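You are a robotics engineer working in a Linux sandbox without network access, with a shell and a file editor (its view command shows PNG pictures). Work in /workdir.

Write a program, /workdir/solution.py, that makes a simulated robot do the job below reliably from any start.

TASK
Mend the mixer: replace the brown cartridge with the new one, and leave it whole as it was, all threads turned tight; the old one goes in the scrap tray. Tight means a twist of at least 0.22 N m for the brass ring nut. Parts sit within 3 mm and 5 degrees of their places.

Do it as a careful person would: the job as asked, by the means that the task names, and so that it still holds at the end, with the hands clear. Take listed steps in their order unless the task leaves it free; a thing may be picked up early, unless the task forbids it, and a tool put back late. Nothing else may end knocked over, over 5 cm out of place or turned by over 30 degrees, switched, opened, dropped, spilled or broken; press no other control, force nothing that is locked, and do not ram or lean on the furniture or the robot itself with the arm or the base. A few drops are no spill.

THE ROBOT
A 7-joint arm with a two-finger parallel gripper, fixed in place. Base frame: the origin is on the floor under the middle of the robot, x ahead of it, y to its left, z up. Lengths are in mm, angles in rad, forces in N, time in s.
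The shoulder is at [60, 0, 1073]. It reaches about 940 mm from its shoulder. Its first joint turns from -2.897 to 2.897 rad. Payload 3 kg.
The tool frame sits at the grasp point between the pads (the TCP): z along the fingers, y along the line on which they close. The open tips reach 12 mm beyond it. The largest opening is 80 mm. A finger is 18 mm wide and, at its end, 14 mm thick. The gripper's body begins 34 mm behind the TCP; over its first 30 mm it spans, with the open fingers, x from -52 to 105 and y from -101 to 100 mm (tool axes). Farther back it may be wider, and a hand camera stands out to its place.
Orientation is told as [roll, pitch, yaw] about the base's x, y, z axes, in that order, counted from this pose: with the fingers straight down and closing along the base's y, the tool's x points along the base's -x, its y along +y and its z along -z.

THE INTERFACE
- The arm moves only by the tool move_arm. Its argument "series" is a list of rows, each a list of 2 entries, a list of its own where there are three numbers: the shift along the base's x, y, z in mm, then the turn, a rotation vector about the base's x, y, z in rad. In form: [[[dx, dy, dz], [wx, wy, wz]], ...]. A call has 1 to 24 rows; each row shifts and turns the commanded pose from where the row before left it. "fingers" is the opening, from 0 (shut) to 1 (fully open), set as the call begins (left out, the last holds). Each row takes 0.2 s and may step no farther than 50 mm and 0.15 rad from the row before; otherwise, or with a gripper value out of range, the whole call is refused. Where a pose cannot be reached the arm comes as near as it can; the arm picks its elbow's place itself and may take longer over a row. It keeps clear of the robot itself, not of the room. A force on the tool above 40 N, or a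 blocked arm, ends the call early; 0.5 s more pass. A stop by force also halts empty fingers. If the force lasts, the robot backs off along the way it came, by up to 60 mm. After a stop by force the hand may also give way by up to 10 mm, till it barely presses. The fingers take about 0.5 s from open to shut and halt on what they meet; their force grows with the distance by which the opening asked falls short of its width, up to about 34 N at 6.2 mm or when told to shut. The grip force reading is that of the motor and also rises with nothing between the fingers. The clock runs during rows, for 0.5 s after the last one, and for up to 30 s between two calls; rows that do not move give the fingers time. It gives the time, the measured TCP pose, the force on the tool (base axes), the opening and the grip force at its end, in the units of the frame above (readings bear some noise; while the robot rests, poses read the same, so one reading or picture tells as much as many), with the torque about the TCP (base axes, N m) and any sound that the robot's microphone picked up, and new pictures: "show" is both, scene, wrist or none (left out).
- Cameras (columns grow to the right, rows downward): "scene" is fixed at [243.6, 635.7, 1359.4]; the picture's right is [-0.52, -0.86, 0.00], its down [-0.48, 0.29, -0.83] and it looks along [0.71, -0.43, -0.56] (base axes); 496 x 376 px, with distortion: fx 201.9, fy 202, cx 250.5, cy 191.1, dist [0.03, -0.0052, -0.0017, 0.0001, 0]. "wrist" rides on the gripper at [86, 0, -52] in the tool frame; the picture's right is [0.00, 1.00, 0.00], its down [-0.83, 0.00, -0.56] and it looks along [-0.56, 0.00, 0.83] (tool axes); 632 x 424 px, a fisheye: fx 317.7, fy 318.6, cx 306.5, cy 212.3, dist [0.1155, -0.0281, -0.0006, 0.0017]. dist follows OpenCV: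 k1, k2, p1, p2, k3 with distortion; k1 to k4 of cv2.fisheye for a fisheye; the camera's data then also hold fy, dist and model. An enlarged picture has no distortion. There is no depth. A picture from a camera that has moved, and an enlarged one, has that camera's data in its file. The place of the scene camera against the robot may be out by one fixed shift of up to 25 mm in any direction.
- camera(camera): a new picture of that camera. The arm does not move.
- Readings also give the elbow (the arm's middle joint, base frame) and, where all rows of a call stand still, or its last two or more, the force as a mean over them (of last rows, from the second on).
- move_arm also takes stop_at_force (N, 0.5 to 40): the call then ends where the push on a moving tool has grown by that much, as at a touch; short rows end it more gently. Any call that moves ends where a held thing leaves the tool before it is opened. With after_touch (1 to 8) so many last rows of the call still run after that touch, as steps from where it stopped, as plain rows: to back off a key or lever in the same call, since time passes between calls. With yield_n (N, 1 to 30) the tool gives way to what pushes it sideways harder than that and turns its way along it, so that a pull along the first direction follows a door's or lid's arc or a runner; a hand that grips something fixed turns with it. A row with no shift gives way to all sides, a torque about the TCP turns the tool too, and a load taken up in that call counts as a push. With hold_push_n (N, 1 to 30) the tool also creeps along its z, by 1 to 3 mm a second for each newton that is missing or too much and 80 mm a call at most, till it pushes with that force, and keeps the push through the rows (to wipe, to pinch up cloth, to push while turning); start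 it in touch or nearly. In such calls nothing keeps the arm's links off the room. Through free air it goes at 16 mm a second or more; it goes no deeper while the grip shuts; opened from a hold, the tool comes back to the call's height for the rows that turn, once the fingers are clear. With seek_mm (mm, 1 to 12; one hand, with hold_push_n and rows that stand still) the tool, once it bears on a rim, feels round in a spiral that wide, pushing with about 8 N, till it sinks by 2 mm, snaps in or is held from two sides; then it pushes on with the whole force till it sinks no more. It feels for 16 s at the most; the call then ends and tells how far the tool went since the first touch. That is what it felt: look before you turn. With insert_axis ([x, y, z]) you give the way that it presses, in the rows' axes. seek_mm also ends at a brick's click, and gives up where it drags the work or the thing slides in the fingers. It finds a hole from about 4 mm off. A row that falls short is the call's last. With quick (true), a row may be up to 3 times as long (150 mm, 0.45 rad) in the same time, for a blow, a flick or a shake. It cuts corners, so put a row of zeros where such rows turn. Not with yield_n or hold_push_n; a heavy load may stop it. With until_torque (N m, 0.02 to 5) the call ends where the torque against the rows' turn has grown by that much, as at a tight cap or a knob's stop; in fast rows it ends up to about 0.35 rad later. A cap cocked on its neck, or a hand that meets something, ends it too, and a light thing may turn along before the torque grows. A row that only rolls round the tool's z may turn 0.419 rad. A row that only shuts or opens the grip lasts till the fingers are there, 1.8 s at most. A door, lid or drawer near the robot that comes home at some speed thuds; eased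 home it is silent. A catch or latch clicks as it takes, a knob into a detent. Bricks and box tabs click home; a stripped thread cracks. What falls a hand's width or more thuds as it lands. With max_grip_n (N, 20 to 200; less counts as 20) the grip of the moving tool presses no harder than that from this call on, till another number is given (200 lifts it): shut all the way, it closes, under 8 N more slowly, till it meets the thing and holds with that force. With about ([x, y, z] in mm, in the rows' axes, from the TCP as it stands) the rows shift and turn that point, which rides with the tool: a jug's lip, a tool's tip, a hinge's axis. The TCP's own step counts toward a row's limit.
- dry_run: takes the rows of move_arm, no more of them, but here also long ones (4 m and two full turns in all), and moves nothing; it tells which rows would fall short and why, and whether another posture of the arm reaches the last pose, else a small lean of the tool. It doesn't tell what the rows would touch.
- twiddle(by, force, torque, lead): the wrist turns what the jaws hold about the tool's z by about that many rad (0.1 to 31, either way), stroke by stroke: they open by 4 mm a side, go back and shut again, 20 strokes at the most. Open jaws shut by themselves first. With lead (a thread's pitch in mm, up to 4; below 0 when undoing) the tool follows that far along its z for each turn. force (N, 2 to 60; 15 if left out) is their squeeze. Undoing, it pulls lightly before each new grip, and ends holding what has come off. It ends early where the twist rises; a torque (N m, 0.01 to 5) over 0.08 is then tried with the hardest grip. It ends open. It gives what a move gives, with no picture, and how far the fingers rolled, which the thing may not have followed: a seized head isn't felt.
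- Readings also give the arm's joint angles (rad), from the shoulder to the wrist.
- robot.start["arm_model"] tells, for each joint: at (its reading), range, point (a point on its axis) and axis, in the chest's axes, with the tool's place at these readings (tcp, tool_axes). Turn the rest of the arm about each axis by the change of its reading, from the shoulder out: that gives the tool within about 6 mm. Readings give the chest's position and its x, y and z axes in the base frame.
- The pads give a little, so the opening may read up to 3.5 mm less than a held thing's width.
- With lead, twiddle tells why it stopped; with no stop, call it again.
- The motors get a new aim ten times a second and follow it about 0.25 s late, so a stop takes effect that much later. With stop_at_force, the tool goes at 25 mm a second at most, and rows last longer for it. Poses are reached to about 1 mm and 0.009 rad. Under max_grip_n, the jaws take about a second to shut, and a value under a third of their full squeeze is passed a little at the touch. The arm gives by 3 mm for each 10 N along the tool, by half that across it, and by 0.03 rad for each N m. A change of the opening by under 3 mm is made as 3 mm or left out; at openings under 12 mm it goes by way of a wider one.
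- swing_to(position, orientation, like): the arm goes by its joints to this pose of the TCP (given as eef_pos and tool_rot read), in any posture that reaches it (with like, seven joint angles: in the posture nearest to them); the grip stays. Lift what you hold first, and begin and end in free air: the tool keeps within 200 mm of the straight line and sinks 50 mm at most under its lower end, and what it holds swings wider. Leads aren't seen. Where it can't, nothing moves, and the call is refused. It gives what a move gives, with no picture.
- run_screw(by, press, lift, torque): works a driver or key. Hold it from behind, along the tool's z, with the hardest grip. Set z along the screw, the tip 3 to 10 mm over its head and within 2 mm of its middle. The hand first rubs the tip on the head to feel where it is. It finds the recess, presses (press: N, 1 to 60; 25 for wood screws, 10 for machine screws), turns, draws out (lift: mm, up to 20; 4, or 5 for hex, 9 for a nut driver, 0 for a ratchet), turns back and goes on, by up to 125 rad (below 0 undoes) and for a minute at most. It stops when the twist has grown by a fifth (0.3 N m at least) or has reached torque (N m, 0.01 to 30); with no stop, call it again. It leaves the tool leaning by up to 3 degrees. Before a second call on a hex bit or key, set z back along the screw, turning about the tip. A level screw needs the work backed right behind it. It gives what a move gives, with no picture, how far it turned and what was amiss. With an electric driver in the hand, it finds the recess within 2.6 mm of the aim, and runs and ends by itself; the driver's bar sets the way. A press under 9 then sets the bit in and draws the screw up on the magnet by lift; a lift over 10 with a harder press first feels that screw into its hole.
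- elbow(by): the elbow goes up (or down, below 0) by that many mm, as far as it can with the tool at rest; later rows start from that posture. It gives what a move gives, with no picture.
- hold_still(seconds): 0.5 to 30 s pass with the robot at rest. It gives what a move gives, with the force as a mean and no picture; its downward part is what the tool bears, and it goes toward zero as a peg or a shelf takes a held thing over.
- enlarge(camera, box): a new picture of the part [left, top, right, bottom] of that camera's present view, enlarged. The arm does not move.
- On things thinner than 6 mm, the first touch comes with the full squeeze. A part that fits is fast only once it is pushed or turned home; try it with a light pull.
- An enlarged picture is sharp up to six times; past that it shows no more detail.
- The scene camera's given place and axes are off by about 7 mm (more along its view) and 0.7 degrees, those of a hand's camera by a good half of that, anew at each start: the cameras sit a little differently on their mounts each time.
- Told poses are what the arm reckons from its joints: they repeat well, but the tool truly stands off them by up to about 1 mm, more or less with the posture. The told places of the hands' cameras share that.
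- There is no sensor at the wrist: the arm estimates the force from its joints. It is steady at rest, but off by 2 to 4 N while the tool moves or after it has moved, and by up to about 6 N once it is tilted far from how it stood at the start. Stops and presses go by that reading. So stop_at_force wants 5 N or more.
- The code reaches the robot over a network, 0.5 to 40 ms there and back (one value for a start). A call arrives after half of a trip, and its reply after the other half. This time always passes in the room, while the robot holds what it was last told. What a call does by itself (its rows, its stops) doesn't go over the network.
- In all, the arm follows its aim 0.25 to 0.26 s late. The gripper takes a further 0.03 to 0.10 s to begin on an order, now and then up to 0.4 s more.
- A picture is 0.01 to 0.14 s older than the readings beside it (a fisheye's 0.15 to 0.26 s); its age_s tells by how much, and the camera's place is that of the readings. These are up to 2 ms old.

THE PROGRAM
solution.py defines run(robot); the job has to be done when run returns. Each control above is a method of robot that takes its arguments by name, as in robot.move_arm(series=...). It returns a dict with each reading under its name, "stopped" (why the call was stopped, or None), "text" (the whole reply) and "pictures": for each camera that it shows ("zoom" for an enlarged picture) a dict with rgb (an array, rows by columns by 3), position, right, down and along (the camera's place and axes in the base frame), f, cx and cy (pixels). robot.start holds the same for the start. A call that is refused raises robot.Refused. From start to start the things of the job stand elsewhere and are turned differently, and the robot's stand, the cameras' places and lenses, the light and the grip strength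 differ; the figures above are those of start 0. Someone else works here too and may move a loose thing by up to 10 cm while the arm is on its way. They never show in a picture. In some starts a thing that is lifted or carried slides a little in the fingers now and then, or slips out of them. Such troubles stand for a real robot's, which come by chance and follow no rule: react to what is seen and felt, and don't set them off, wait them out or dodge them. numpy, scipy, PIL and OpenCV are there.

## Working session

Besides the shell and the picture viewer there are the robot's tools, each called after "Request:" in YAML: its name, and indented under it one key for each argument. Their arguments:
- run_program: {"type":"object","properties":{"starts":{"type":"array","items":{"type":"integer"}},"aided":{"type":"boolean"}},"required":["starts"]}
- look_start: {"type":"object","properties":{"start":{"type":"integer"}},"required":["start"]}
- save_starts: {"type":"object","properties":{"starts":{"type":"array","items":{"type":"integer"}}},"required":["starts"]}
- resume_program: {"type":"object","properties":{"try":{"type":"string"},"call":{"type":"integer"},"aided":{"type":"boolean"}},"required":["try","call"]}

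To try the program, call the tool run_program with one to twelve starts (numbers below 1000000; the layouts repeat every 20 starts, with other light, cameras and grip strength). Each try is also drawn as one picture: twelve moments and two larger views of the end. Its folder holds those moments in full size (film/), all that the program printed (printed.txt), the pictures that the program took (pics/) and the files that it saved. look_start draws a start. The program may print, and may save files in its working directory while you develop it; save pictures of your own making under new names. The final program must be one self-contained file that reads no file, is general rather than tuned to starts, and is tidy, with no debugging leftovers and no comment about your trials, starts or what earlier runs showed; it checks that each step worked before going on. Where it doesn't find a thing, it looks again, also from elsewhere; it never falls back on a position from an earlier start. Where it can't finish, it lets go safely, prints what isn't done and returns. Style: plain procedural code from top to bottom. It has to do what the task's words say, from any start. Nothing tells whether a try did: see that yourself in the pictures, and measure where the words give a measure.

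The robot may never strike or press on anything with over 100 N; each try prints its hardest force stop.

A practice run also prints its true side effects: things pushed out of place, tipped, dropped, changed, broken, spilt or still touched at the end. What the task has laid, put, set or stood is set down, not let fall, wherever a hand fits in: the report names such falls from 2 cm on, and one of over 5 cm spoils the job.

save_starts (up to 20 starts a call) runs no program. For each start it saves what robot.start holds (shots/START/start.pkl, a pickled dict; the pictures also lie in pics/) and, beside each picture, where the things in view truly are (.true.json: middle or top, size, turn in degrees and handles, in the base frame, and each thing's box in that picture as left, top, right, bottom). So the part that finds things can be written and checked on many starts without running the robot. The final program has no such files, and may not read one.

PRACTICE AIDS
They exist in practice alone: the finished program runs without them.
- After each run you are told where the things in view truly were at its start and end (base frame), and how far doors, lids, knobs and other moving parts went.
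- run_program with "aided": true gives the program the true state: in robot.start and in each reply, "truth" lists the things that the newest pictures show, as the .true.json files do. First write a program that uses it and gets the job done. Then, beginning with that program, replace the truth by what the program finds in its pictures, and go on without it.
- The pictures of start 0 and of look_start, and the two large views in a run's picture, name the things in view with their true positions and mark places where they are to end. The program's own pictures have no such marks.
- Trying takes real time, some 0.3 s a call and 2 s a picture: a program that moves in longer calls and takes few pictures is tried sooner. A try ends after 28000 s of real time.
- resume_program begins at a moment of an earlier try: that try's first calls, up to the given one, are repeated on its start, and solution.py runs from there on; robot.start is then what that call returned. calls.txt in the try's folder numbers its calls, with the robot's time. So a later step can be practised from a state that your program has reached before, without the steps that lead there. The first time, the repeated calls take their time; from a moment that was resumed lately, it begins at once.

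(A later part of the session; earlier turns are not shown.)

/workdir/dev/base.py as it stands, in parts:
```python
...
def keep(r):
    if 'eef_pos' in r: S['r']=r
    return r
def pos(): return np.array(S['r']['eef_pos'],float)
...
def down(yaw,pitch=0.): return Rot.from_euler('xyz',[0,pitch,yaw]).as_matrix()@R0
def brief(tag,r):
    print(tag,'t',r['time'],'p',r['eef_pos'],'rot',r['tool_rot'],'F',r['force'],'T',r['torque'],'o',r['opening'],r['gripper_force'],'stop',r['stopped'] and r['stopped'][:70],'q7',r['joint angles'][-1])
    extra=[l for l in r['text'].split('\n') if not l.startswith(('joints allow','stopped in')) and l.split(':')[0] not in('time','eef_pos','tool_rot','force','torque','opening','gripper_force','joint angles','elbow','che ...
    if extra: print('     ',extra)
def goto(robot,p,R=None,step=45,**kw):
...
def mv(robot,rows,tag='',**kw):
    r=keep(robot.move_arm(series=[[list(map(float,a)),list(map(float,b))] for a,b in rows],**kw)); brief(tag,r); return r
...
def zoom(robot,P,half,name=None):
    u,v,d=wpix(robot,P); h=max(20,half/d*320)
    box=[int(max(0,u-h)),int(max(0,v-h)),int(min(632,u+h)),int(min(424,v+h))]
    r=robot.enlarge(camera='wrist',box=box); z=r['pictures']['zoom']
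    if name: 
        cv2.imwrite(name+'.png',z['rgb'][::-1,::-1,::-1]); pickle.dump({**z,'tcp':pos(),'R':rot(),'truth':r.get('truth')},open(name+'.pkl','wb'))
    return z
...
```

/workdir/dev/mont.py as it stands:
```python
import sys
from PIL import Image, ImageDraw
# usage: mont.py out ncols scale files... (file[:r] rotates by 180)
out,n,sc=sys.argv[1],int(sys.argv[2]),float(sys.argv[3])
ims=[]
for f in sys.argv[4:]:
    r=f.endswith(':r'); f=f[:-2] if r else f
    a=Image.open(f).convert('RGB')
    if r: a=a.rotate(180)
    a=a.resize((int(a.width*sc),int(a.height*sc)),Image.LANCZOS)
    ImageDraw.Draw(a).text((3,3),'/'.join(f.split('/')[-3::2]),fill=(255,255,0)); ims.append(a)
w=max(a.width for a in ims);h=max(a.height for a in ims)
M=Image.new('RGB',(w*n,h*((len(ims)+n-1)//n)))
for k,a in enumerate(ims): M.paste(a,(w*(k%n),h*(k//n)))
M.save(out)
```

Request:
resume_program:
  try: "006_start10"
  call: 46
  aided: true

```text
start 10: the program ran to its end; ended at 85 s after 30 calls; force stops 0; side effects: none; picture: runs/007_start10/film.png
truly, at the start (base frame, mm): cartridge middle [472.0, 125.0, 774.0], turned -96.0 degrees; chrome dome middle [627.0, -150.0, 830.0], turned -90.0 degrees; chrome lever middle [599.0, -150.0, 864.0], turned -90.0 degrees; scrap tray top [611.0, -376.0, 744.0], turned -85.0 degrees
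truly, at the end (base frame, mm): cartridge middle [472.0, 125.0, 774.0], turned -96.0 degrees; red limit ring middle [507.0, -50.0, 745.0], turned -90.0 degrees; brass ring nut middle [627.0, -150.0, 824.0], turned 82.0 degrees; chrome dome middle [521.0, -262.0, 756.0], turned -90.0 degrees; chrome lever middle [613.0, -21.0, 756.0], turned -90.0 degrees; brown cartridge middle [628.0, -150.0, 832.0], turned -90.0 degrees; scrap tray top [611.0, -376.0, 744.0], turned -85.0 degrees; scrap tray middle [611.0, -376.0, 753.0], turned -85.0 degrees; tap leaflet middle [873.0, -243.0, 873.0], turned -83.0 degrees
e lever [613.0, -21.0, 756.0] [42.0, 98.0, 31.0] -90.0 0 [740.0, 771.0] {}
       brown cartridge [628.0, -150.0, 832.0] [35.0, 38.0, 68.0] -90.0 0 [798.0, 866.0] {}
a t 65.8 p [510.1, -49.8, 764.7] rot [0.002, 0.004, -0.002] F [-0.3, 1.4, -0.1] T [0.0, 0.14, -0.04] o 32.6 41.9 stop None q7 0.29
down t 67.1 p [510.6, -50.0, 763.3] rot [-0.009, 0.0, -0.005] F [-1.1, 1.7, -1.4] T [-0.14, -0.01, 0.03] o 32.6 41.7 stop stopped in row 4: the force on the tool changed by as much as was aske q7 0.311
open t 68.4 p [510.7, -49.9, 764.0] rot [0.0, 0.002, 0.0] F [-1.6, 2.0, -0.6] T [-0.27, -0.02, 0.03] o 79.9 0.0 stop None q7 0.291
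      ['mean force: [-1.54, 1.8, -0.34]']
       cartridge [472.0, 125.0, 774.0] [35.0, 38.0, 68.0] -96.0 0 [740.0, 808.0] {}
       red limit ring [507.0, -50.0, 745.0] [33.0, 33.0, 10.0] -90.0 0 [740.0, 750.0] {}
       brass ring nut [627.0, -150.0, 824.0] [47.0, 47.0, 16.0] -90.0 0 [816.0, 832.0] {}
       chrome dome [521.0, -262.0, 756.0] [52.0, 52.0, 31.0] -90.0 0 [740.0, 771.0] {}
       chrome lever [613.0, -21.0, 756.0] [42.0, 98.0, 31.0] -90.0 0 [740.0, 771.0] {}
       brown cartridge [628.0, -150.0, 832.0] [35.0, 38.0, 68.0] -90.0 0 [798.0, 866.0] {}
a t 73.0 p [626.9, -149.6, 834.1] rot [0.002, 0.0, -0.007] F [0.5, -1.2, 1.2] T [0.37, 0.12, -0.11] o 79.9 0.0 stop None q7 0.005
tw t 84.1 p [627.5, -149.9, 834.5] rot [-0.011, 0.005, 2.998] F [-0.3, 0.9, -0.2] T [0.14, 0.0, -0.09] o 71.1 0.0 stop None q7 -2.728
      ['mean force: [-0.19, 0.89, -0.33]', 'fingers rolled: -3.002', 'strokes: 2']
time: 84.1
eef_pos: [627.5, -149.9, 834.5]
tool_rot: [-0.011, 0.005, 2.998]
force: [-0.3, 0.9, -0.2]
mean force: [-0.19, 0.89, -0.33]
torque: [0.14, 0.0, -0.09]
opening: 71.1
gripper_force: 0.0
joint angles: [-1.14, 0.745, 0.904, 2.028, -0.833, 0.785, -2.728]
elbow: [224.0, -202.0, 1270.8]
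chest position: [-0.1, -0.1, 1073.0]
chest axes: [[1.0, 0.0, 0.0], [0.0, 1.0, 0.0], [0.0, 0.0, 1.0]]
fingers rolled: -3.002
strokes: 2
       cartridge [472.0, 125.0, 774.0] [35.0, 38.0, 68.0] -96.0 0 [740.0, 808.0] {}
       red limit ring [507.0, -50.0, 745.0] [33.0, 33.0, 10.0] -90.0 0 [740.0, 750.0] {}
       brass ring nut [627.0, -150.0, 824.0] [47.0, 47.0, 16.0] 82.0 0 [816.0, 832.0] {}
       chrome dome [521.0, -262.0, 756.0] [52.0, 52.0, 31.0] -90.0 0 [740.0, 771.0] {}
       chrome lever [613.0, -21.0, 756.0] [42.0, 98.0, 31.0] -90.0 0 [740.0, 771.0] {}
       brown cartridge [628.0, -150.0, 832.0] [35.0, 38.0, 68.0] -90.0 0 [798.0, 866.0] {}
```

```bash
cd /workdir; P=runs/007_start10; grep -v '^       [cb][ahr][ro][ot]\|leaflet' $P/printed.txt | cut -c1-220 | head -40; ls $P/pics | grep png | tr '\n' ' '; python3 dev/mont.py pics/m.png 3 0.9 runs/006_start10/stem.png $P/dome.png $P/ring.png $P/ringheld.png $P/ringdown.png $P/nut.png
```

```text
a t 49.1 p [520.4, -260.2, 769.6] rot [-0.002, 0.0, -0.001] F [0.0, -0.6, -0.7] T [0.12, -0.09, 0.07] o 51.3 42.0 stop None q7 -0.239
down t 51.2 p [520.7, -261.2, 760.0] rot [0.002, -0.001, -0.001] F [0.0, -0.5, -0.8] T [0.06, -0.01, 0.09] o 51.3 41.6 stop stopped in row 8: the force on the tool changed by as much as was aske q7 -0.239
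open t 52.5 p [520.7, -261.4, 760.3] rot [-0.002, -0.003, -0.004] F [0.6, -1.0, -0.9] T [0.09, 0.04, 0.06] o 79.9 0.0 stop None q7 -0.234
      ['mean force: [0.47, -0.88, -0.79]']
       red limit ring [627.0, -150.0, 837.0] [33.0, 33.0, 10.0] -90.0 0 [832.0, 842.0] {}
       brass ring nut [627.0, -150.0, 824.0] [47.0, 47.0, 16.0] -90.0 0 [816.0, 832.0] {}
       brown cartridge [628.0, -150.0, 832.0] [35.0, 38.0, 68.0] -90.0 0 [798.0, 866.0] {}
a t 56.9 p [626.9, -150.6, 846.0] rot [-0.003, -0.004, -0.007] F [0.9, 1.2, 0.2] T [-0.07, 0.13, 0.01] o 79.9 0.1 stop None q7 -0.026
grip t 58.4 p [627.0, -150.3, 846.0] rot [-0.002, -0.004, -0.007] F [0.5, 2.7, -0.2] T [-0.07, 0.08, -0.03] o 32.6 41.9 stop None q7 -0.026
      ['mean force: [0.63, 2.16, -0.16]']
pull t 59.3 p [626.8, -150.2, 847.5] rot [-0.003, -0.004, -0.007] F [0.7, 1.6, -0.7] T [-0.08, 0.11, -0.08] o 32.6 42.1 stop None q7 -0.026
pull t 60.2 p [626.7, -150.2, 850.4] rot [-0.003, -0.004, -0.007] F [0.0, 0.8, -1.2] T [-0.04, 0.08, -0.21] o 32.6 41.9 stop None q7 -0.03
pull t 61.1 p [626.9, -150.1, 851.5] rot [-0.003, -0.004, -0.007] F [0.3, 0.9, -1.5] T [-0.03, 0.09, -0.2] o 32.6 42.4 stop None q7 -0.031
pull t 62.0 p [626.7, -150.1, 853.6] rot [-0.003, -0.004, -0.007] F [0.1, 0.8, -1.5] T [-0.03, 0.09, -0.25] o 32.6 42.0 stop None q7 -0.033
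       red limit ring [627.0, -150.0, 901.0] [33.0, 33.0, 10.0] -90.0 1 [896.0, 906.0] {}
       brass ring nut [627.0, -150.0, 824.0] [47.0, 47.0, 16.0] -90.0 0 [816.0, 832.0] {}
       brown cartridge [628.0, -150.0, 832.0] [35.0, 38.0, 68.0] -90.0 0 [798.0, 866.0] {}
a t 65.8 p [510.1, -49.8, 764.7] rot [0.002, 0.004, -0.002] F [-0.3, 1.4, -0.1] T [0.0, 0.14, -0.04] o 32.6 41.9 stop None q7 0.29
down t 67.1 p [510.6, -50.0, 763.3] rot [-0.009, 0.0, -0.005] F [-1.1, 1.7, -1.4] T [-0.14, -0.01, 0.03] o 32.6 41.7 stop stopped in row 4: the force on the tool changed by as much as was aske q7 0.311
open t 68.4 p [510.7, -49.9, 764.0] rot [0.0, 0.002, 0.0] F [-1.6, 2.0, -0.6] T [-0.27, -0.02, 0.03] o 79.9 0.0 stop None q7 0.291
      ['mean force: [-1.54, 1.8, -0.34]']
       red limit ring [507.0, -50.0, 745.0] [33.0, 33.0, 10.0] -90.0 0 [740.0, 750.0] {}
       brass ring nut [627.0, -150.0, 824.0] [47.0, 47.0, 16.0] -90.0 0 [816.0, 832.0] {}
       brown cartridge [628.0, -150.0, 832.0] [35.0, 38.0, 68.0] -90.0 0 [798.0, 866.0] {}
a t 73.0 p [626.9, -149.6, 834.1] rot [0.002, 0.0, -0.007] F [0.5, -1.2, 1.2] T [0.37, 0.12, -0.11] o 79.9 0.0 stop None q7 0.005
tw t 84.1 p [627.5, -149.9, 834.5] rot [-0.011, 0.005, 2.998] F [-0.3, 0.9, -0.2] T [0.14, 0.0, -0.09] o 71.1 0.0 stop None q7 -2.728
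      ['mean force: [-0.19, 0.89, -0.33]', 'fingers rolled: -3.002', 'strokes: 2']
time: 84.1
eef_pos: [627.5, -149.9, 834.5]
tool_rot: [-0.011, 0.005, 2.998]
force: [-0.3, 0.9, -0.2]
mean force: [-0.19, 0.89, -0.33]
torque: [0.14, 0.0, -0.09]
opening: 71.1
gripper_force: 0.0
joint angles: [-1.14, 0.745, 0.904, 2.028, -0.833, 0.785, -2.728]
elbow: [224.0, -202.0, 1270.8]
chest position: [-0.1, -0.1, 1073.0]
chest axes: [[1.0, 0.0, 0.0], [0.0, 1.0, 0.0], [0.0, 0.0, 1.0]]
fingers rolled: -3.002
057_wrist.png 058_wrist.png 066_zoom.png 068_wrist.png 069_zoom.png 071_wrist.png 077_wrist.png 078_zoom.png 086_zoom.png 088_wrist.png 089_zoom.png 093_wrist.png 
```

View /workdir/pics/m.png

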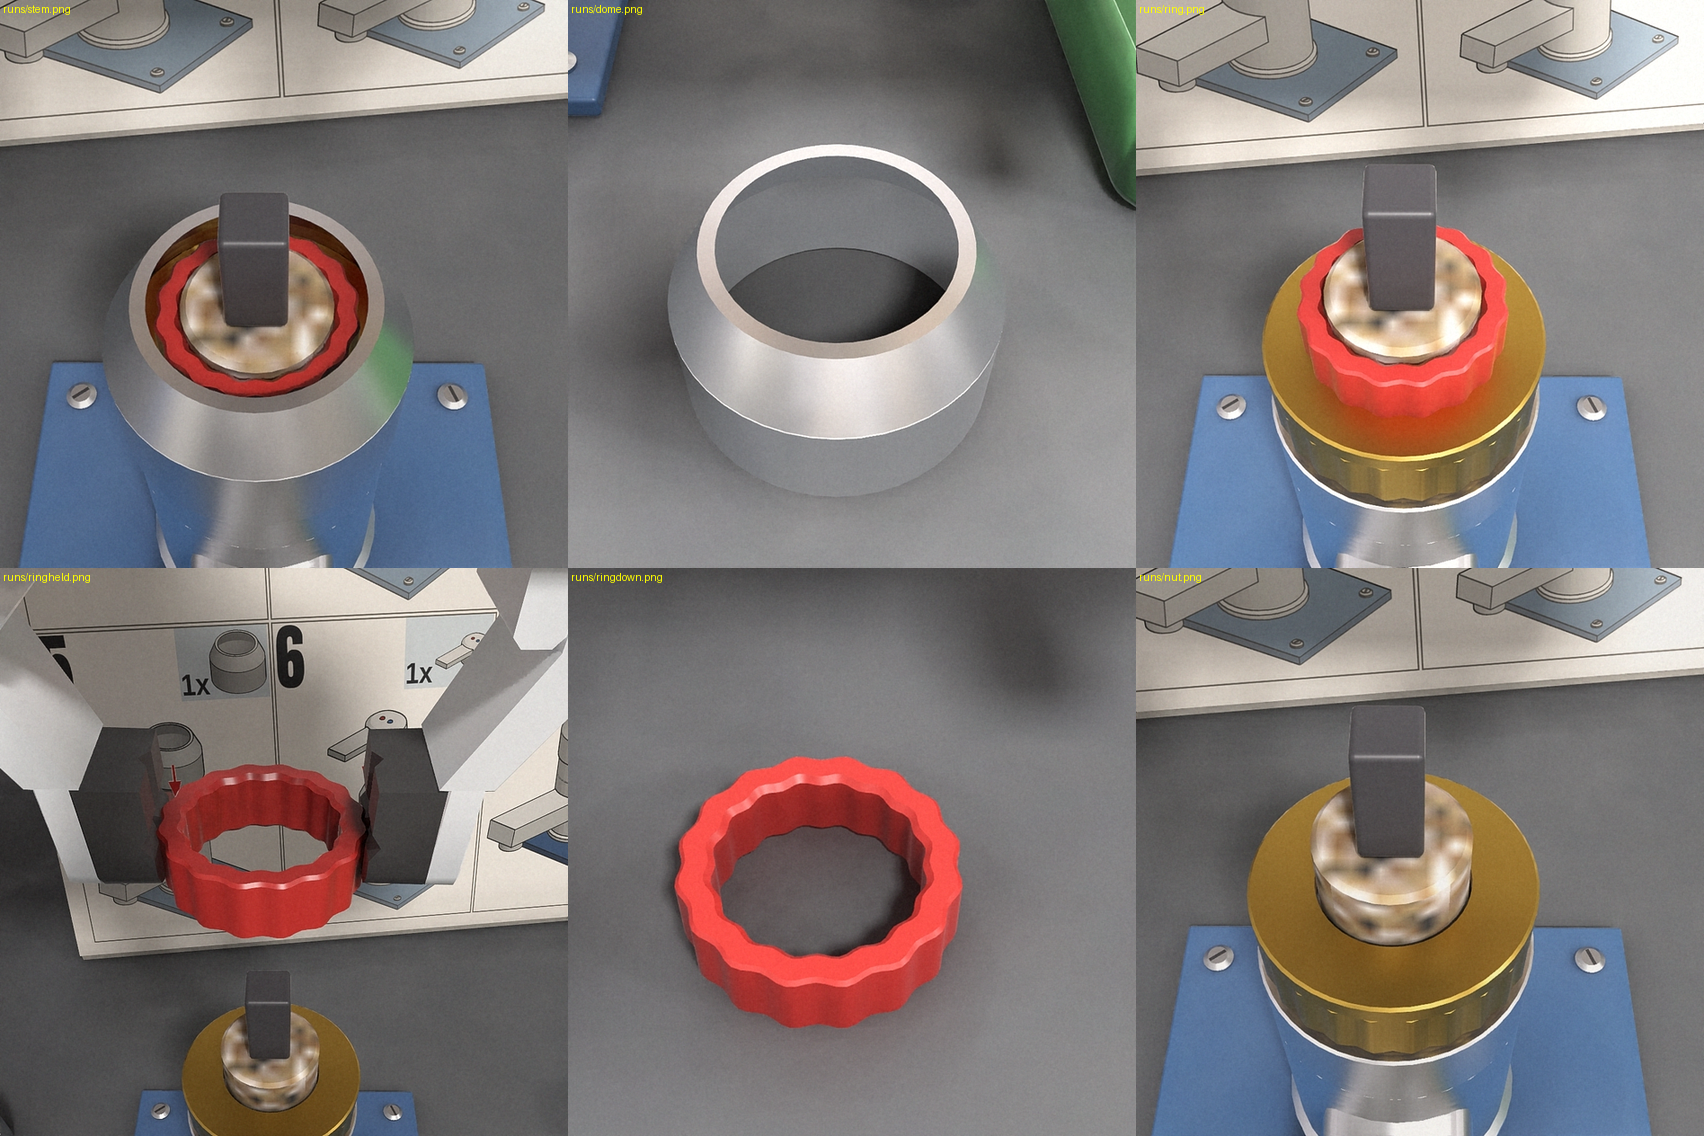

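```bash
cd /workdir; cat >> dev/base.py <<'EOF'
def show(r,*names):
    for t in r['truth']:
        if 'centre' in t and t['name'] not in('tap leaflet','scrap tray') and (not names or any(n in t['name'] for n in names)): print('      ',t['name'],t['centre'],t['yaw'],t['tilt'],t['foot_top_z'])
def peek(robot,*names): show(robot.camera(camera='wrist'),*names)
EOF
cat dev/base.py > solution.py; cat >> solution.py <<'EOF'
def run(robot):
    keep(robot.start)
    for i in range(8):
        r=keep(robot.twiddle(by=-3,force=30,lead=-1.5)); brief('tw',r); peek(robot,'nut')
        if r['opening']<48: break
    print(r['text'])
EOF
```

```text
(no output)
```

Request:
resume_program:
  try: "007_start10"
  call: 76
  aided: true

```text
start 10: the program ran to its end; ended at 310 s after 16 calls; force stops 0; side effects: none; picture: runs/008_start10/film.png
truly, at the start (base frame, mm): cartridge middle [472.0, 125.0, 774.0], turned -96.0 degrees; chrome dome middle [627.0, -150.0, 830.0], turned -90.0 degrees; chrome lever middle [599.0, -150.0, 864.0], turned -90.0 degrees; scrap tray top [611.0, -376.0, 744.0], turned -85.0 degrees
truly, at the end (base frame, mm): cartridge middle [472.0, 125.0, 774.0], turned -96.0 degrees; red limit ring middle [510.0, -50.0, 745.0], turned -90.0 degrees; brass ring nut middle [627.0, -150.0, 828.0], turned 5.0 degrees; chrome dome middle [521.0, -261.0, 756.0], turned -90.0 degrees; chrome lever middle [613.0, -21.0, 756.0], turned -90.0 degrees; brown cartridge middle [628.0, -150.0, 832.0], turned -90.0 degrees; scrap tray top [611.0, -376.0, 744.0], turned -85.0 degrees; scrap tray middle [611.0, -376.0, 753.0], turned -85.0 degrees; tap leaflet middle [873.0, -243.0, 873.0], turned -83.0 degrees
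okes: 3']
       brass ring nut [627.0, -150.0, 825.0] -107.0 0 [817.0, 833.0]
tw t 141.5 p [627.0, -149.6, 836.4] rot [0.009, -0.009, 2.717] F [-0.3, -1.2, -0.3] T [0.22, 0.01, -0.1] o 71.1 0.1 stop None q7 -2.553
      ['mean force: [-0.28, -1.21, -0.27]', 'fingers rolled: -3.002', 'strokes: 3']
       brass ring nut [627.0, -150.0, 826.0] 64.0 0 [818.0, 834.0]
tw t 170.1 p [627.2, -149.6, 836.7] rot [0.028, -0.009, 2.585] F [-0.9, -0.1, -2.1] T [0.3, 0.02, 0.02] o 71.1 0.1 stop None q7 -2.452
      ['mean force: [-0.99, -0.09, -2.15]', 'fingers rolled: -3.002', 'strokes: 3']
       brass ring nut [627.0, -150.0, 827.0] -124.0 0 [819.0, 835.0]
tw t 188.9 p [627.7, -149.4, 837.5] rot [0.025, -0.024, -2.784] F [0.8, 0.7, -1.5] T [0.01, 0.18, -0.17] o 71.4 0.0 stop None q7 -3.286
      ['mean force: [0.7, 0.73, -1.53]', 'fingers rolled: -3.002', 'strokes: 2']
       brass ring nut [627.0, -150.0, 827.0] 49.0 0 [819.0, 835.0]
tw t 217.2 p [627.5, -149.5, 837.6] rot [0.031, -0.016, -2.915] F [0.0, -0.8, 0.3] T [0.24, 0.1, 0.01] o 71.4 0.1 stop None q7 -3.183
      ['mean force: [0.04, -0.79, 0.28]', 'fingers rolled: -3.002', 'strokes: 3']
       brass ring nut [627.0, -150.0, 828.0] -138.0 0 [820.0, 836.0]
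tw t 254.3 p [627.5, -149.7, 838.9] rot [0.023, 0.025, 2.18] F [-1.0, -1.1, -0.4] T [0.18, -0.06, 0.06] o 71.4 0.0 stop None q7 -2.135
      ['mean force: [-0.95, -1.14, -0.43]', 'fingers rolled: -3.002', 'strokes: 3']
       brass ring nut [627.0, -150.0, 828.0] 5.0 0 [820.0, 836.0]
tw t 281.4 p [625.7, -149.4, 840.1] rot [0.023, -0.005, 3.056] F [0.1, -1.0, -0.5] T [0.29, 0.17, -0.02] o 71.4 0.0 stop None q7 -2.946
      ['mean force: [0.16, -0.95, -0.53]', 'fingers rolled: -3.002', 'strokes: 3']
       brass ring nut [627.0, -150.0, 828.0] 5.0 0 [820.0, 836.0]
tw t 310.3 p [625.7, -149.0, 841.1] rot [0.014, 0.002, 2.869] F [0.6, -0.1, -0.8] T [0.09, 0.13, 0.0] o 72.1 0.0 stop None q7 -2.798
      ['mean force: [0.58, -0.07, -0.82]', 'fingers rolled: -3.002', 'strokes: 3']
       brass ring nut [627.0, -150.0, 828.0] 5.0 0 [820.0, 836.0]
time: 310.3
eef_pos: [625.7, -149.0, 841.1]
tool_rot: [0.014, 0.002, 2.869]
force: [0.6, -0.1, -0.8]
mean force: [0.58, -0.07, -0.82]
torque: [0.09, 0.13, 0.0]
opening: 72.1
gripper_force: 0.0
joint angles: [-0.812, 0.539, 0.555, 2.07, -0.485, 0.656, -2.798]
elbow: [245.1, -130.9, 1308.1]
chest position: [-0.1, -0.1, 1073.0]
chest axes: [[1.0, 0.0, 0.0], [0.0, 1.0, 0.0], [0.0, 0.0, 1.0]]
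fingers rolled: -3.002
strokes: 3
```

```bash
cd /workdir; P=runs/008_start10; head -3 $P/printed.txt; ls $P/pics | grep png | tr '\n' ' '; python3 dev/mont.py pics/m.png 3 1 $(ls $P/pics/*wrist.png | tail -6 | sed 's/$/:r/')
```

```text
tw t 112.9 p [627.1, -149.9, 835.1] rot [-0.002, -0.005, 2.859] F [0.3, -0.6, -1.1] T [0.22, 0.15, -0.02] o 71.1 0.1 stop None q7 -2.646
      ['mean force: [0.28, -0.58, -1.08]', 'fingers rolled: -3.002', 'strokes: 3']
       brass ring nut [627.0, -150.0, 825.0] -107.0 0 [817.0, 833.0]
094_wrist.png 097_wrist.png 100_wrist.png 103_wrist.png 106_wrist.png 109_wrist.png 112_wrist.png 115_wrist.png 118_wrist.png 
```

View /workdir/pics/m.png

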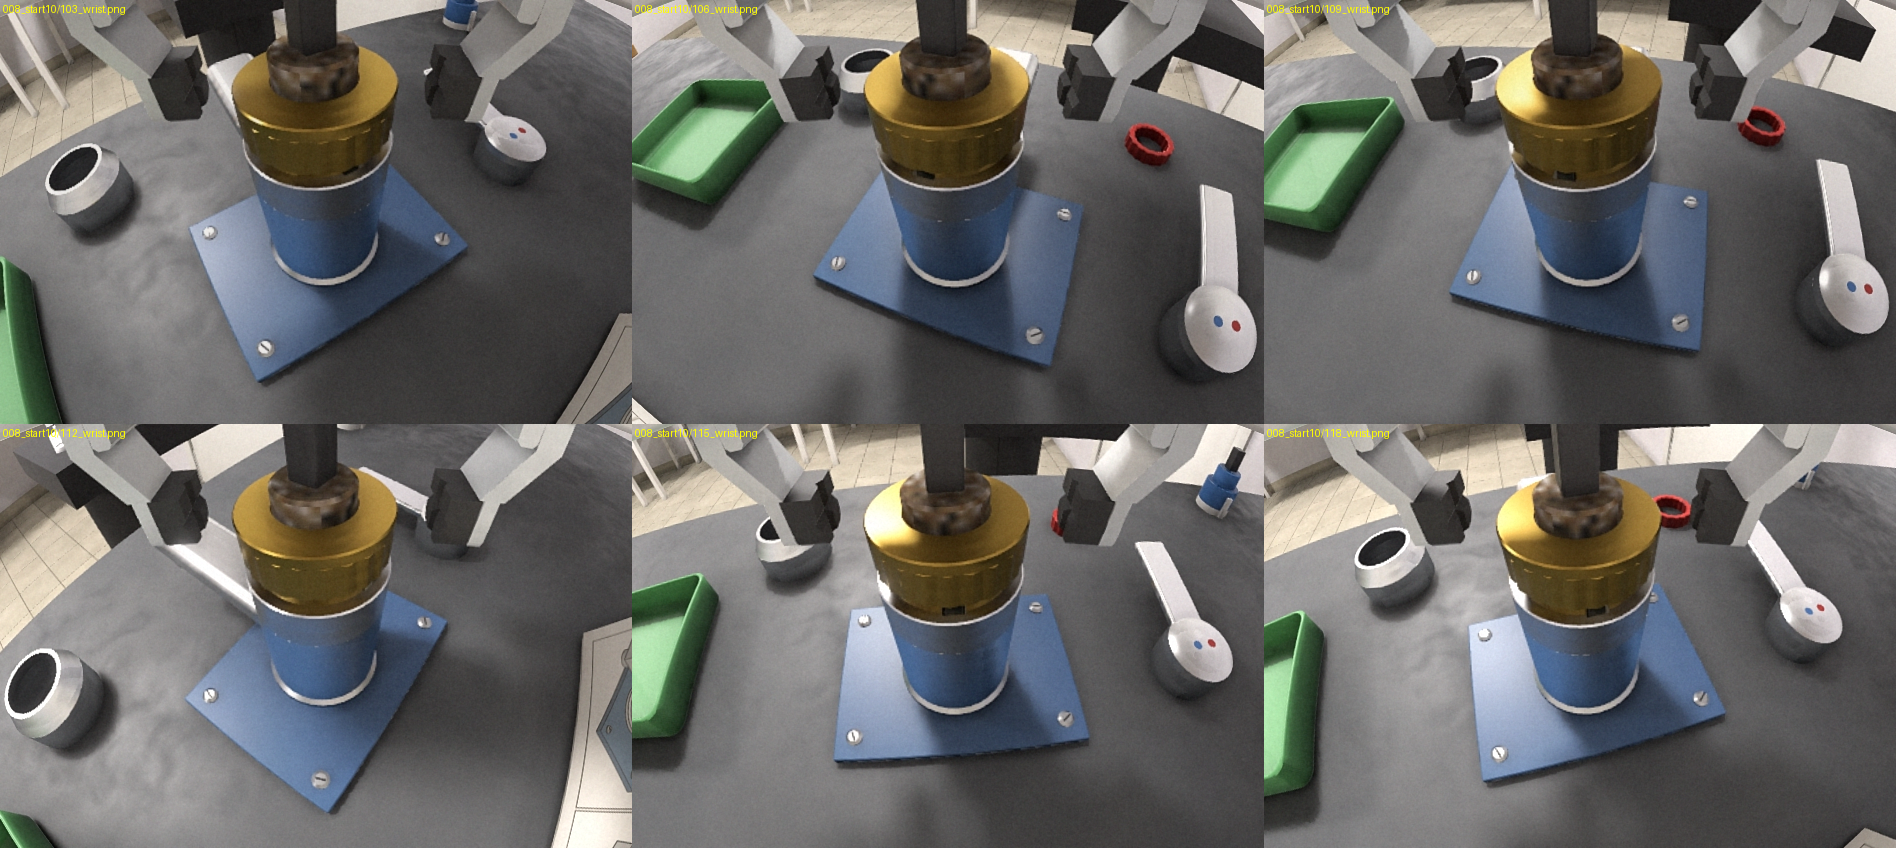

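```bash
cd /workdir; cat dev/base.py > solution.py; cat >> solution.py <<'EOF'
def run(robot):
    keep(robot.start)
    r=goto(robot,[627,-150,836],down(1.4),fingers=1)
    r=goto(robot,[627,-150,834],down(0)); brief('a',r)
    r=goto(robot,[627,-150,834],down(0)); brief('a',r)
    r=mv(robot,[(Z,Z)]*3,'grip',fingers=0)
    for i in range(5):
        r=mv(robot,[([0,0,0.7],Z)]*2,'pull')
        if r['force'][2]<-15: break
    peek(robot,'nut','brown')
EOF
```

```text
(no output)
```

Request:
resume_program:
  try: "008_start10"
  call: 86
  aided: true

```text
start 10: the program ran to its end; ended at 229 s after 9 calls; force stops 0; side effects: mixer nut is still touched; picture: runs/009_start10/film.png
truly, at the start (base frame, mm): cartridge middle [472.0, 125.0, 774.0], turned -96.0 degrees; chrome dome middle [627.0, -150.0, 830.0], turned -90.0 degrees; chrome lever middle [599.0, -150.0, 864.0], turned -90.0 degrees; scrap tray top [611.0, -376.0, 744.0], turned -85.0 degrees
truly, at the end (base frame, mm): cartridge middle [472.0, 125.0, 774.0], turned -96.0 degrees; red limit ring middle [510.0, -50.0, 745.0], turned -90.0 degrees; brass ring nut middle [627.0, -150.0, 828.0], turned -138.0 degrees; chrome dome middle [521.0, -261.0, 756.0], turned -90.0 degrees; chrome lever middle [613.0, -21.0, 756.0], turned -90.0 degrees; brown cartridge middle [628.0, -150.0, 832.0], turned -90.0 degrees; scrap tray top [611.0, -376.0, 744.0], turned -85.0 degrees; scrap tray middle [611.0, -376.0, 753.0], turned -85.0 degrees; tap leaflet middle [873.0, -243.0, 873.0], turned -83.0 degrees
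a t 223.3 p [626.2, -150.6, 834.5] rot [0.002, 0.003, -0.003] F [-0.2, -0.6, -0.3] T [0.21, -0.06, 0.18] o 79.9 0.0 stop None q7 -0.209
a t 224.0 p [626.9, -149.6, 833.5] rot [0.002, 0.003, -0.002] F [-0.5, -1.0, -0.3] T [0.24, -0.1, 0.19] o 79.9 0.0 stop None q7 -0.208
grip t 225.5 p [626.9, -150.0, 833.6] rot [0.002, 0.003, 0.005] F [-0.8, -1.0, -0.4] T [0.24, -0.15, 0.21] o 47.3 41.6 stop None q7 -0.215
      ['mean force: [-0.66, -1.14, -0.36]']
pull t 226.4 p [626.9, -150.0, 833.6] rot [0.002, 0.003, 0.005] F [0.5, -1.3, -3.5] T [0.25, -0.18, 0.19] o 47.3 42.3 stop None q7 -0.215
pull t 227.3 p [626.9, -150.0, 833.6] rot [0.002, 0.003, 0.005] F [0.3, -1.3, -7.1] T [0.24, -0.18, 0.2] o 47.3 42.5 stop None q7 -0.215
pull t 228.2 p [626.9, -150.0, 833.6] rot [0.004, 0.003, 0.005] F [0.2, -1.2, -10.2] T [0.25, -0.16, 0.18] o 47.3 42.2 stop None q7 -0.216
pull t 229.1 p [626.9, -150.0, 833.6] rot [0.004, 0.003, 0.005] F [0.9, -1.3, -15.9] T [0.23, -0.18, 0.2] o 47.3 41.7 stop None q7 -0.215
       brass ring nut [627.0, -150.0, 828.0] -138.0 0 [820.0, 836.0]
       brown cartridge [628.0, -150.0, 832.0] -90.0 0 [798.0, 866.0]
```

```bash
cd /workdir; cat dev/base.py > solution.py; cat >> solution.py <<'EOF'
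def run(robot):
    keep(robot.start)
    r=mv(robot,[([0,0,-1.5],Z)]*2,'relax')
    for k in range(2):
        for i in range(7):
            r=mv(robot,[([0,0,0.03],[0,0,.125])]*2,'turn')
        peek(robot,'nut','brown')
        if k==0:
            z=pos()[2]
            r=mv(robot,[(Z,Z)]*2,'open',fingers=0.8)
            r=goto(robot,[627,-150,z],down(0))
            r=goto(robot,[627,-150,z],down(0))
            r=mv(robot,[(Z,Z)]*3,'grip',fingers=0)
            r=mv(robot,[([0,0,1],Z)]*2,'pull')
    r=mv(robot,[([0,0,1],Z)]*2,'pull')
    r=mv(robot,[([0,0,1],Z)]*2,'pull')
    peek(robot,'nut','brown')
EOF
```

```text
(no output)
```

Request:
resume_program:
  try: "009_start10"
  call: 95
  aided: true

```text
start 10: the program ran to its end; ended at 252 s after 25 calls; force stops 0; side effects: mixer nut is still touched; picture: runs/010_start10/film.png
truly, at the start (base frame, mm): cartridge middle [472.0, 125.0, 774.0], turned -96.0 degrees; chrome dome middle [627.0, -150.0, 830.0], turned -90.0 degrees; chrome lever middle [599.0, -150.0, 864.0], turned -90.0 degrees; scrap tray top [611.0, -376.0, 744.0], turned -85.0 degrees
truly, at the end (base frame, mm): cartridge middle [472.0, 125.0, 774.0], turned -96.0 degrees; red limit ring middle [510.0, -50.0, 745.0], turned -90.0 degrees; brass ring nut middle [627.0, -150.0, 834.0], turned 64.0 degrees; chrome dome middle [521.0, -261.0, 756.0], turned -90.0 degrees; chrome lever middle [613.0, -21.0, 756.0], turned -90.0 degrees; brown cartridge middle [628.0, -150.0, 832.0], turned -90.0 degrees; scrap tray top [611.0, -376.0, 744.0], turned -85.0 degrees; scrap tray middle [611.0, -376.0, 753.0], turned -85.0 degrees; tap leaflet middle [873.0, -243.0, 873.0], turned -83.0 degrees
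] rot [0.003, 0.0, 1.25] F [1.0, -2.4, -1.7] T [0.16, 0.01, -0.03] o 47.3 42.1 stop None q7 -1.333
turn t 235.7 p [627.1, -149.3, 835.8] rot [0.002, 0.004, 1.499] F [0.3, 0.3, -1.4] T [0.04, 0.09, 0.08] o 47.3 42.1 stop None q7 -1.538
turn t 236.6 p [627.5, -149.6, 836.3] rot [0.004, -0.003, 1.757] F [1.4, -1.7, 0.2] T [0.16, 0.35, -0.01] o 47.3 42.3 stop None q7 -1.777
       brass ring nut [627.0, -150.0, 831.0] -38.0 0 [823.0, 839.0]
       brown cartridge [628.0, -150.0, 832.0] -90.0 0 [798.0, 866.0]
open t 237.8 p [627.5, -149.6, 836.3] rot [0.004, -0.003, 1.756] F [1.8, -1.1, 0.4] T [0.2, 0.36, -0.04] o 64.3 0.1 stop None q7 -1.775
      ['mean force: [1.82, -1.14, 0.26]']
grip t 242.8 p [627.4, -150.1, 835.6] rot [-0.002, 0.004, 0.002] F [-0.2, 0.1, 0.0] T [0.1, 0.12, 0.14] o 47.6 41.5 stop None q7 -0.204
      ['mean force: [0.07, 0.59, 0.08]']
pull t 243.8 p [627.4, -149.9, 837.7] rot [-0.002, 0.004, 0.002] F [0.0, -0.1, -1.1] T [0.14, 0.11, 0.09] o 47.6 42.1 stop None q7 -0.206
turn t 244.7 p [627.4, -149.7, 837.3] rot [-0.002, 0.005, 0.251] F [-0.1, 0.3, -1.0] T [0.13, -0.05, 0.08] o 47.6 42.2 stop None q7 -0.428
turn t 245.6 p [627.4, -149.7, 837.6] rot [-0.002, 0.004, 0.501] F [1.1, -0.6, -0.4] T [0.04, 0.12, 0.03] o 47.6 42.4 stop None q7 -0.653
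turn t 246.5 p [627.4, -149.8, 837.5] rot [-0.002, 0.003, 0.75] F [-0.1, 0.1, -1.1] T [0.04, 0.11, 0.11] o 47.6 42.2 stop None q7 -0.876
turn t 247.4 p [627.5, -149.4, 837.3] rot [-0.004, 0.005, 1.0] F [0.9, 0.2, -0.3] T [0.14, 0.2, 0.06] o 47.6 42.3 stop None q7 -1.1
turn t 248.3 p [627.3, -149.8, 837.4] rot [0.002, 0.001, 1.251] F [1.7, 1.1, -0.4] T [0.12, 0.22, -0.02] o 47.6 41.9 stop None q7 -1.332
turn t 249.2 p [627.3, -149.7, 837.5] rot [0.0, 0.002, 1.499] F [1.3, 0.5, -1.0] T [0.22, 0.29, -0.17] o 47.6 42.2 stop None q7 -1.553
turn t 250.1 p [627.4, -149.7, 837.5] rot [0.0, 0.003, 1.749] F [0.7, -0.8, -1.1] T [0.16, 0.19, -0.01] o 47.6 41.5 stop None q7 -1.777
       brass ring nut [627.0, -150.0, 830.0] 64.0 0 [822.0, 838.0]
       brown cartridge [628.0, -150.0, 832.0] -90.0 0 [798.0, 866.0]
pull t 251.0 p [627.4, -149.9, 839.5] rot [0.0, 0.004, 1.747] F [0.2, -0.9, -1.7] T [0.19, 0.09, 0.04] o 47.6 42.1 stop None q7 -1.777
pull t 251.9 p [627.4, -150.2, 841.7] rot [0.0, 0.004, 1.747] F [-0.2, -0.7, -2.0] T [0.16, 0.07, 0.07] o 47.6 42.0 stop None q7 -1.778
       brass ring nut [627.0, -150.0, 834.0] 64.0 0 [826.0, 843.0]
       brown cartridge [628.0, -150.0, 832.0] -90.0 0 [798.0, 866.0]
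```

```bash
cd /workdir; P=runs/010_start10; head -9 $P/printed.txt; cat runs/008_start10/calls.txt | tail -18 | tr '\n' ';'
```

```text
relax t 230.0 p [626.9, -149.8, 833.5] rot [0.004, 0.004, 0.005] F [-2.1, -0.7, -8.9] T [0.28, -0.11, 0.18] o 47.3 42.0 stop None q7 -0.215
turn t 230.9 p [626.9, -149.8, 833.5] rot [0.004, 0.003, 0.248] F [-0.9, 0.1, -7.7] T [0.22, 0.05, 0.06] o 47.3 41.9 stop None q7 -0.433
turn t 231.8 p [626.9, -149.9, 833.6] rot [0.002, 0.004, 0.506] F [-1.0, -0.4, -8.5] T [0.09, 0.02, 0.03] o 47.3 41.7 stop None q7 -0.663
turn t 232.7 p [627.0, -149.9, 833.7] rot [0.004, 0.0, 0.756] F [-0.7, 0.7, -7.8] T [0.12, 0.03, -0.04] o 47.3 42.3 stop None q7 -0.89
turn t 233.8 p [627.6, -150.1, 837.2] rot [0.002, -0.002, 1.007] F [-0.5, -0.8, -1.3] T [0.29, 0.09, 0.05] o 47.3 42.3 stop None q7 -1.117
turn t 234.8 p [626.7, -149.5, 835.7] rot [0.003, 0.0, 1.25] F [1.0, -2.4, -1.7] T [0.16, 0.01, -0.03] o 47.3 42.1 stop None q7 -1.333
turn t 235.7 p [627.1, -149.3, 835.8] rot [0.002, 0.004, 1.499] F [0.3, 0.3, -1.4] T [0.04, 0.09, 0.08] o 47.3 42.1 stop None q7 -1.538
turn t 236.6 p [627.5, -149.6, 836.3] rot [0.004, -0.003, 1.757] F [1.4, -1.7, 0.2] T [0.16, 0.35, -0.01] o 47.3 42.3 stop None q7 -1.777
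       brass ring nut [627.0, -150.0, 831.0] -38.0 0 [823.0, 839.0]
75 83.8 s twiddle;76 84.5 s move_arm;77 112.9 s twiddle;78 112.9 s camera;79 141.5 s twiddle;80 141.5 s camera;81 170.1 s twiddle;82 170.1 s camera;83 188.9 s twiddle;84 188.9 s camera;85 217.2 s twiddle;86 217.2 s camera;87 254.3 s twiddle;88 254.3 s camera;89 281.4 s twiddle;90 281.4 s camera;91 310.3 s twiddle;92 310.3 s camera;
```

```bash
cd /workdir; cat dev/base.py > solution.py; cat >> solution.py <<'EOF'
def run(robot):
    keep(robot.start)
    r=goto(robot,[627.3,-150,900],down(1.75))
    r=goto(robot,[627.3,-150,900],down(0),show='wrist')
    zoom(robot,pos()+[0,0,-8],45,'nutheld')
    r=goto(robot,[630,60,900],down(0))
    r=goto(robot,[630,60,765],down(0)); brief('a',r)
    r=mv(robot,[([0,0,-2],Z)]*10,'down',stop_at_force=6)
    r=mv(robot,[(Z,Z)]*3,'open',fingers=1)
    r=goto(robot,[630,60,820],down(0))
    zoom(robot,[630,60,748],40,'nutdown')
    r=goto(robot,[630,60,900],down(0))
    r=goto(robot,[627,-150,900],down(0),fingers=0.25); peek(robot)
    zoom(robot,pos(),25,'pads')
    zoom(robot,[627,-150,835],45,'old')
    r=goto(robot,[627,-150,858],down(0),fingers=.5); brief('a',r)
    r=goto(robot,[627,-150,858],down(0)); brief('a',r)
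    r=mv(robot,[(Z,Z)]*3,'grip',fingers=0,show='wrist')
    for i in range(6):
        r=mv(robot,[([0,0,1],Z)]*2,'pull')
    r=goto(robot,[627,-150,930],down(0),show='wrist');show(r)
    zoom(robot,pos()+[0,0,-30],45,'oldheld')
    zoom(robot,[627,-150,820],35,'bore')
EOF
```

```text
(no output)
```

Request:
resume_program:
  try: "010_start10"
  call: 120
  aided: true

```text
start 10: the program ran to its end; ended at 275 s after 26 calls; force stops 0; side effects: mixer worn is still touched; picture: runs/011_start10/film.png
truly, at the start (base frame, mm): cartridge middle [472.0, 125.0, 774.0], turned -96.0 degrees; chrome dome middle [627.0, -150.0, 830.0], turned -90.0 degrees; chrome lever middle [599.0, -150.0, 864.0], turned -90.0 degrees; scrap tray top [611.0, -376.0, 744.0], turned -85.0 degrees
truly, at the end (base frame, mm): cartridge middle [472.0, 125.0, 774.0], turned -96.0 degrees; red limit ring middle [510.0, -50.0, 745.0], turned -90.0 degrees; brass ring nut middle [631.0, 59.0, 748.0], turned -36.0 degrees; chrome dome middle [521.0, -261.0, 756.0], turned -90.0 degrees; chrome lever middle [613.0, -21.0, 756.0], turned -90.0 degrees; brown cartridge middle [629.0, -150.0, 901.0], turned -90.0 degrees; scrap tray top [611.0, -376.0, 744.0], turned -85.0 degrees; tap leaflet middle [873.0, -243.0, 873.0], turned -83.0 degrees; scrap tray middle [611.0, -376.0, 753.0], turned -85.0 degrees
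, 0.0] F [0.2, -1.9, -2.1] T [0.27, 0.18, 0.01] o 47.6 42.2 stop None q7 0.309
down t 261.0 p [630.9, 60.0, 755.4] rot [-0.005, 0.003, 0.0] F [-0.9, -0.9, 0.3] T [0.3, 0.13, -0.01] o 47.6 42.3 stop stopped in row 7: the force on the tool changed by as much as was aske q7 0.309
open t 262.3 p [630.9, 60.0, 755.4] rot [-0.005, 0.003, 0.0] F [-0.7, -1.0, 0.0] T [0.31, 0.12, -0.01] o 79.9 0.1 stop None q7 0.309
      ['mean force: [-0.72, -0.93, 0.15]']
       cartridge [472.0, 125.0, 774.0] -96.0 0 [740.0, 808.0]
       red limit ring [510.0, -50.0, 745.0] -90.0 0 [740.0, 750.0]
       brass ring nut [631.0, 59.0, 748.0] -36.0 0 [740.0, 756.0]
       chrome dome [521.0, -261.0, 756.0] -90.0 0 [740.0, 771.0]
       chrome lever [613.0, -21.0, 756.0] -90.0 0 [740.0, 771.0]
       brown cartridge [628.0, -150.0, 832.0] -90.0 0 [798.0, 866.0]
a t 266.4 p [626.8, -149.9, 859.0] rot [-0.004, 0.003, -0.004] F [0.3, -0.3, 0.2] T [0.04, 0.01, 0.13] o 40.5 0.0 stop None q7 -0.171
a t 267.1 p [626.3, -149.4, 857.5] rot [0.0, -0.004, 0.005] F [0.7, -0.4, -0.2] T [0.08, 0.06, 0.2] o 40.5 0.1 stop None q7 -0.183
grip t 268.8 p [626.3, -149.5, 857.5] rot [0.007, -0.002, 0.004] F [0.6, -0.5, -0.1] T [0.1, 0.05, 0.09] o 9.9 42.1 stop None q7 -0.188
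      ['mean force: [0.73, -0.4, -0.07]']
pull t 269.7 p [626.3, -149.5, 857.5] rot [0.007, -0.002, 0.004] F [1.7, -0.6, -4.6] T [0.08, 0.01, 0.08] o 9.9 41.3 stop None q7 -0.188
pull t 270.6 p [626.3, -149.6, 857.5] rot [0.007, -0.002, 0.004] F [2.0, -0.9, -10.5] T [0.08, 0.01, 0.14] o 9.9 41.9 stop None q7 -0.192
pull t 271.5 p [626.5, -149.8, 858.9] rot [0.007, 0.004, 0.005] F [-2.1, -0.7, -10.7] T [0.15, 0.18, 0.2] o 9.9 41.6 stop None q7 -0.19
pull t 272.4 p [626.2, -149.6, 861.4] rot [0.007, 0.0, 0.006] F [0.3, -0.5, -12.6] T [0.16, 0.1, 0.11] o 9.9 42.2 stop None q7 -0.194
pull t 273.3 p [626.3, -149.6, 863.3] rot [0.007, 0.0, 0.006] F [0.6, -0.7, -12.2] T [0.15, 0.14, 0.13] o 9.9 42.1 stop None q7 -0.194
pull t 274.2 p [627.0, -149.9, 873.2] rot [0.007, 0.0, 0.006] F [-2.7, -1.7, -2.4] T [0.15, 0.27, 0.06] o 9.9 41.9 stop None q7 -0.197
       cartridge [472.0, 125.0, 774.0] -96.0 0 [740.0, 808.0]
       red limit ring [510.0, -50.0, 745.0] -90.0 0 [740.0, 750.0]
       brass ring nut [631.0, 59.0, 748.0] -36.0 0 [740.0, 756.0]
       chrome dome [521.0, -261.0, 756.0] -90.0 0 [740.0, 771.0]
       chrome lever [613.0, -21.0, 756.0] -90.0 0 [740.0, 771.0]
       brown cartridge [629.0, -150.0, 901.0] -90.0 0 [867.0, 936.0]
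```

```bash
cd /workdir; P=runs/011_start10; python3 dev/mont.py pics/m.png 3 0.9 $P/nutheld.png $P/nutdown.png $P/pads.png $P/old.png $P/oldheld.png $P/bore.png
```

```text
(no output)
```

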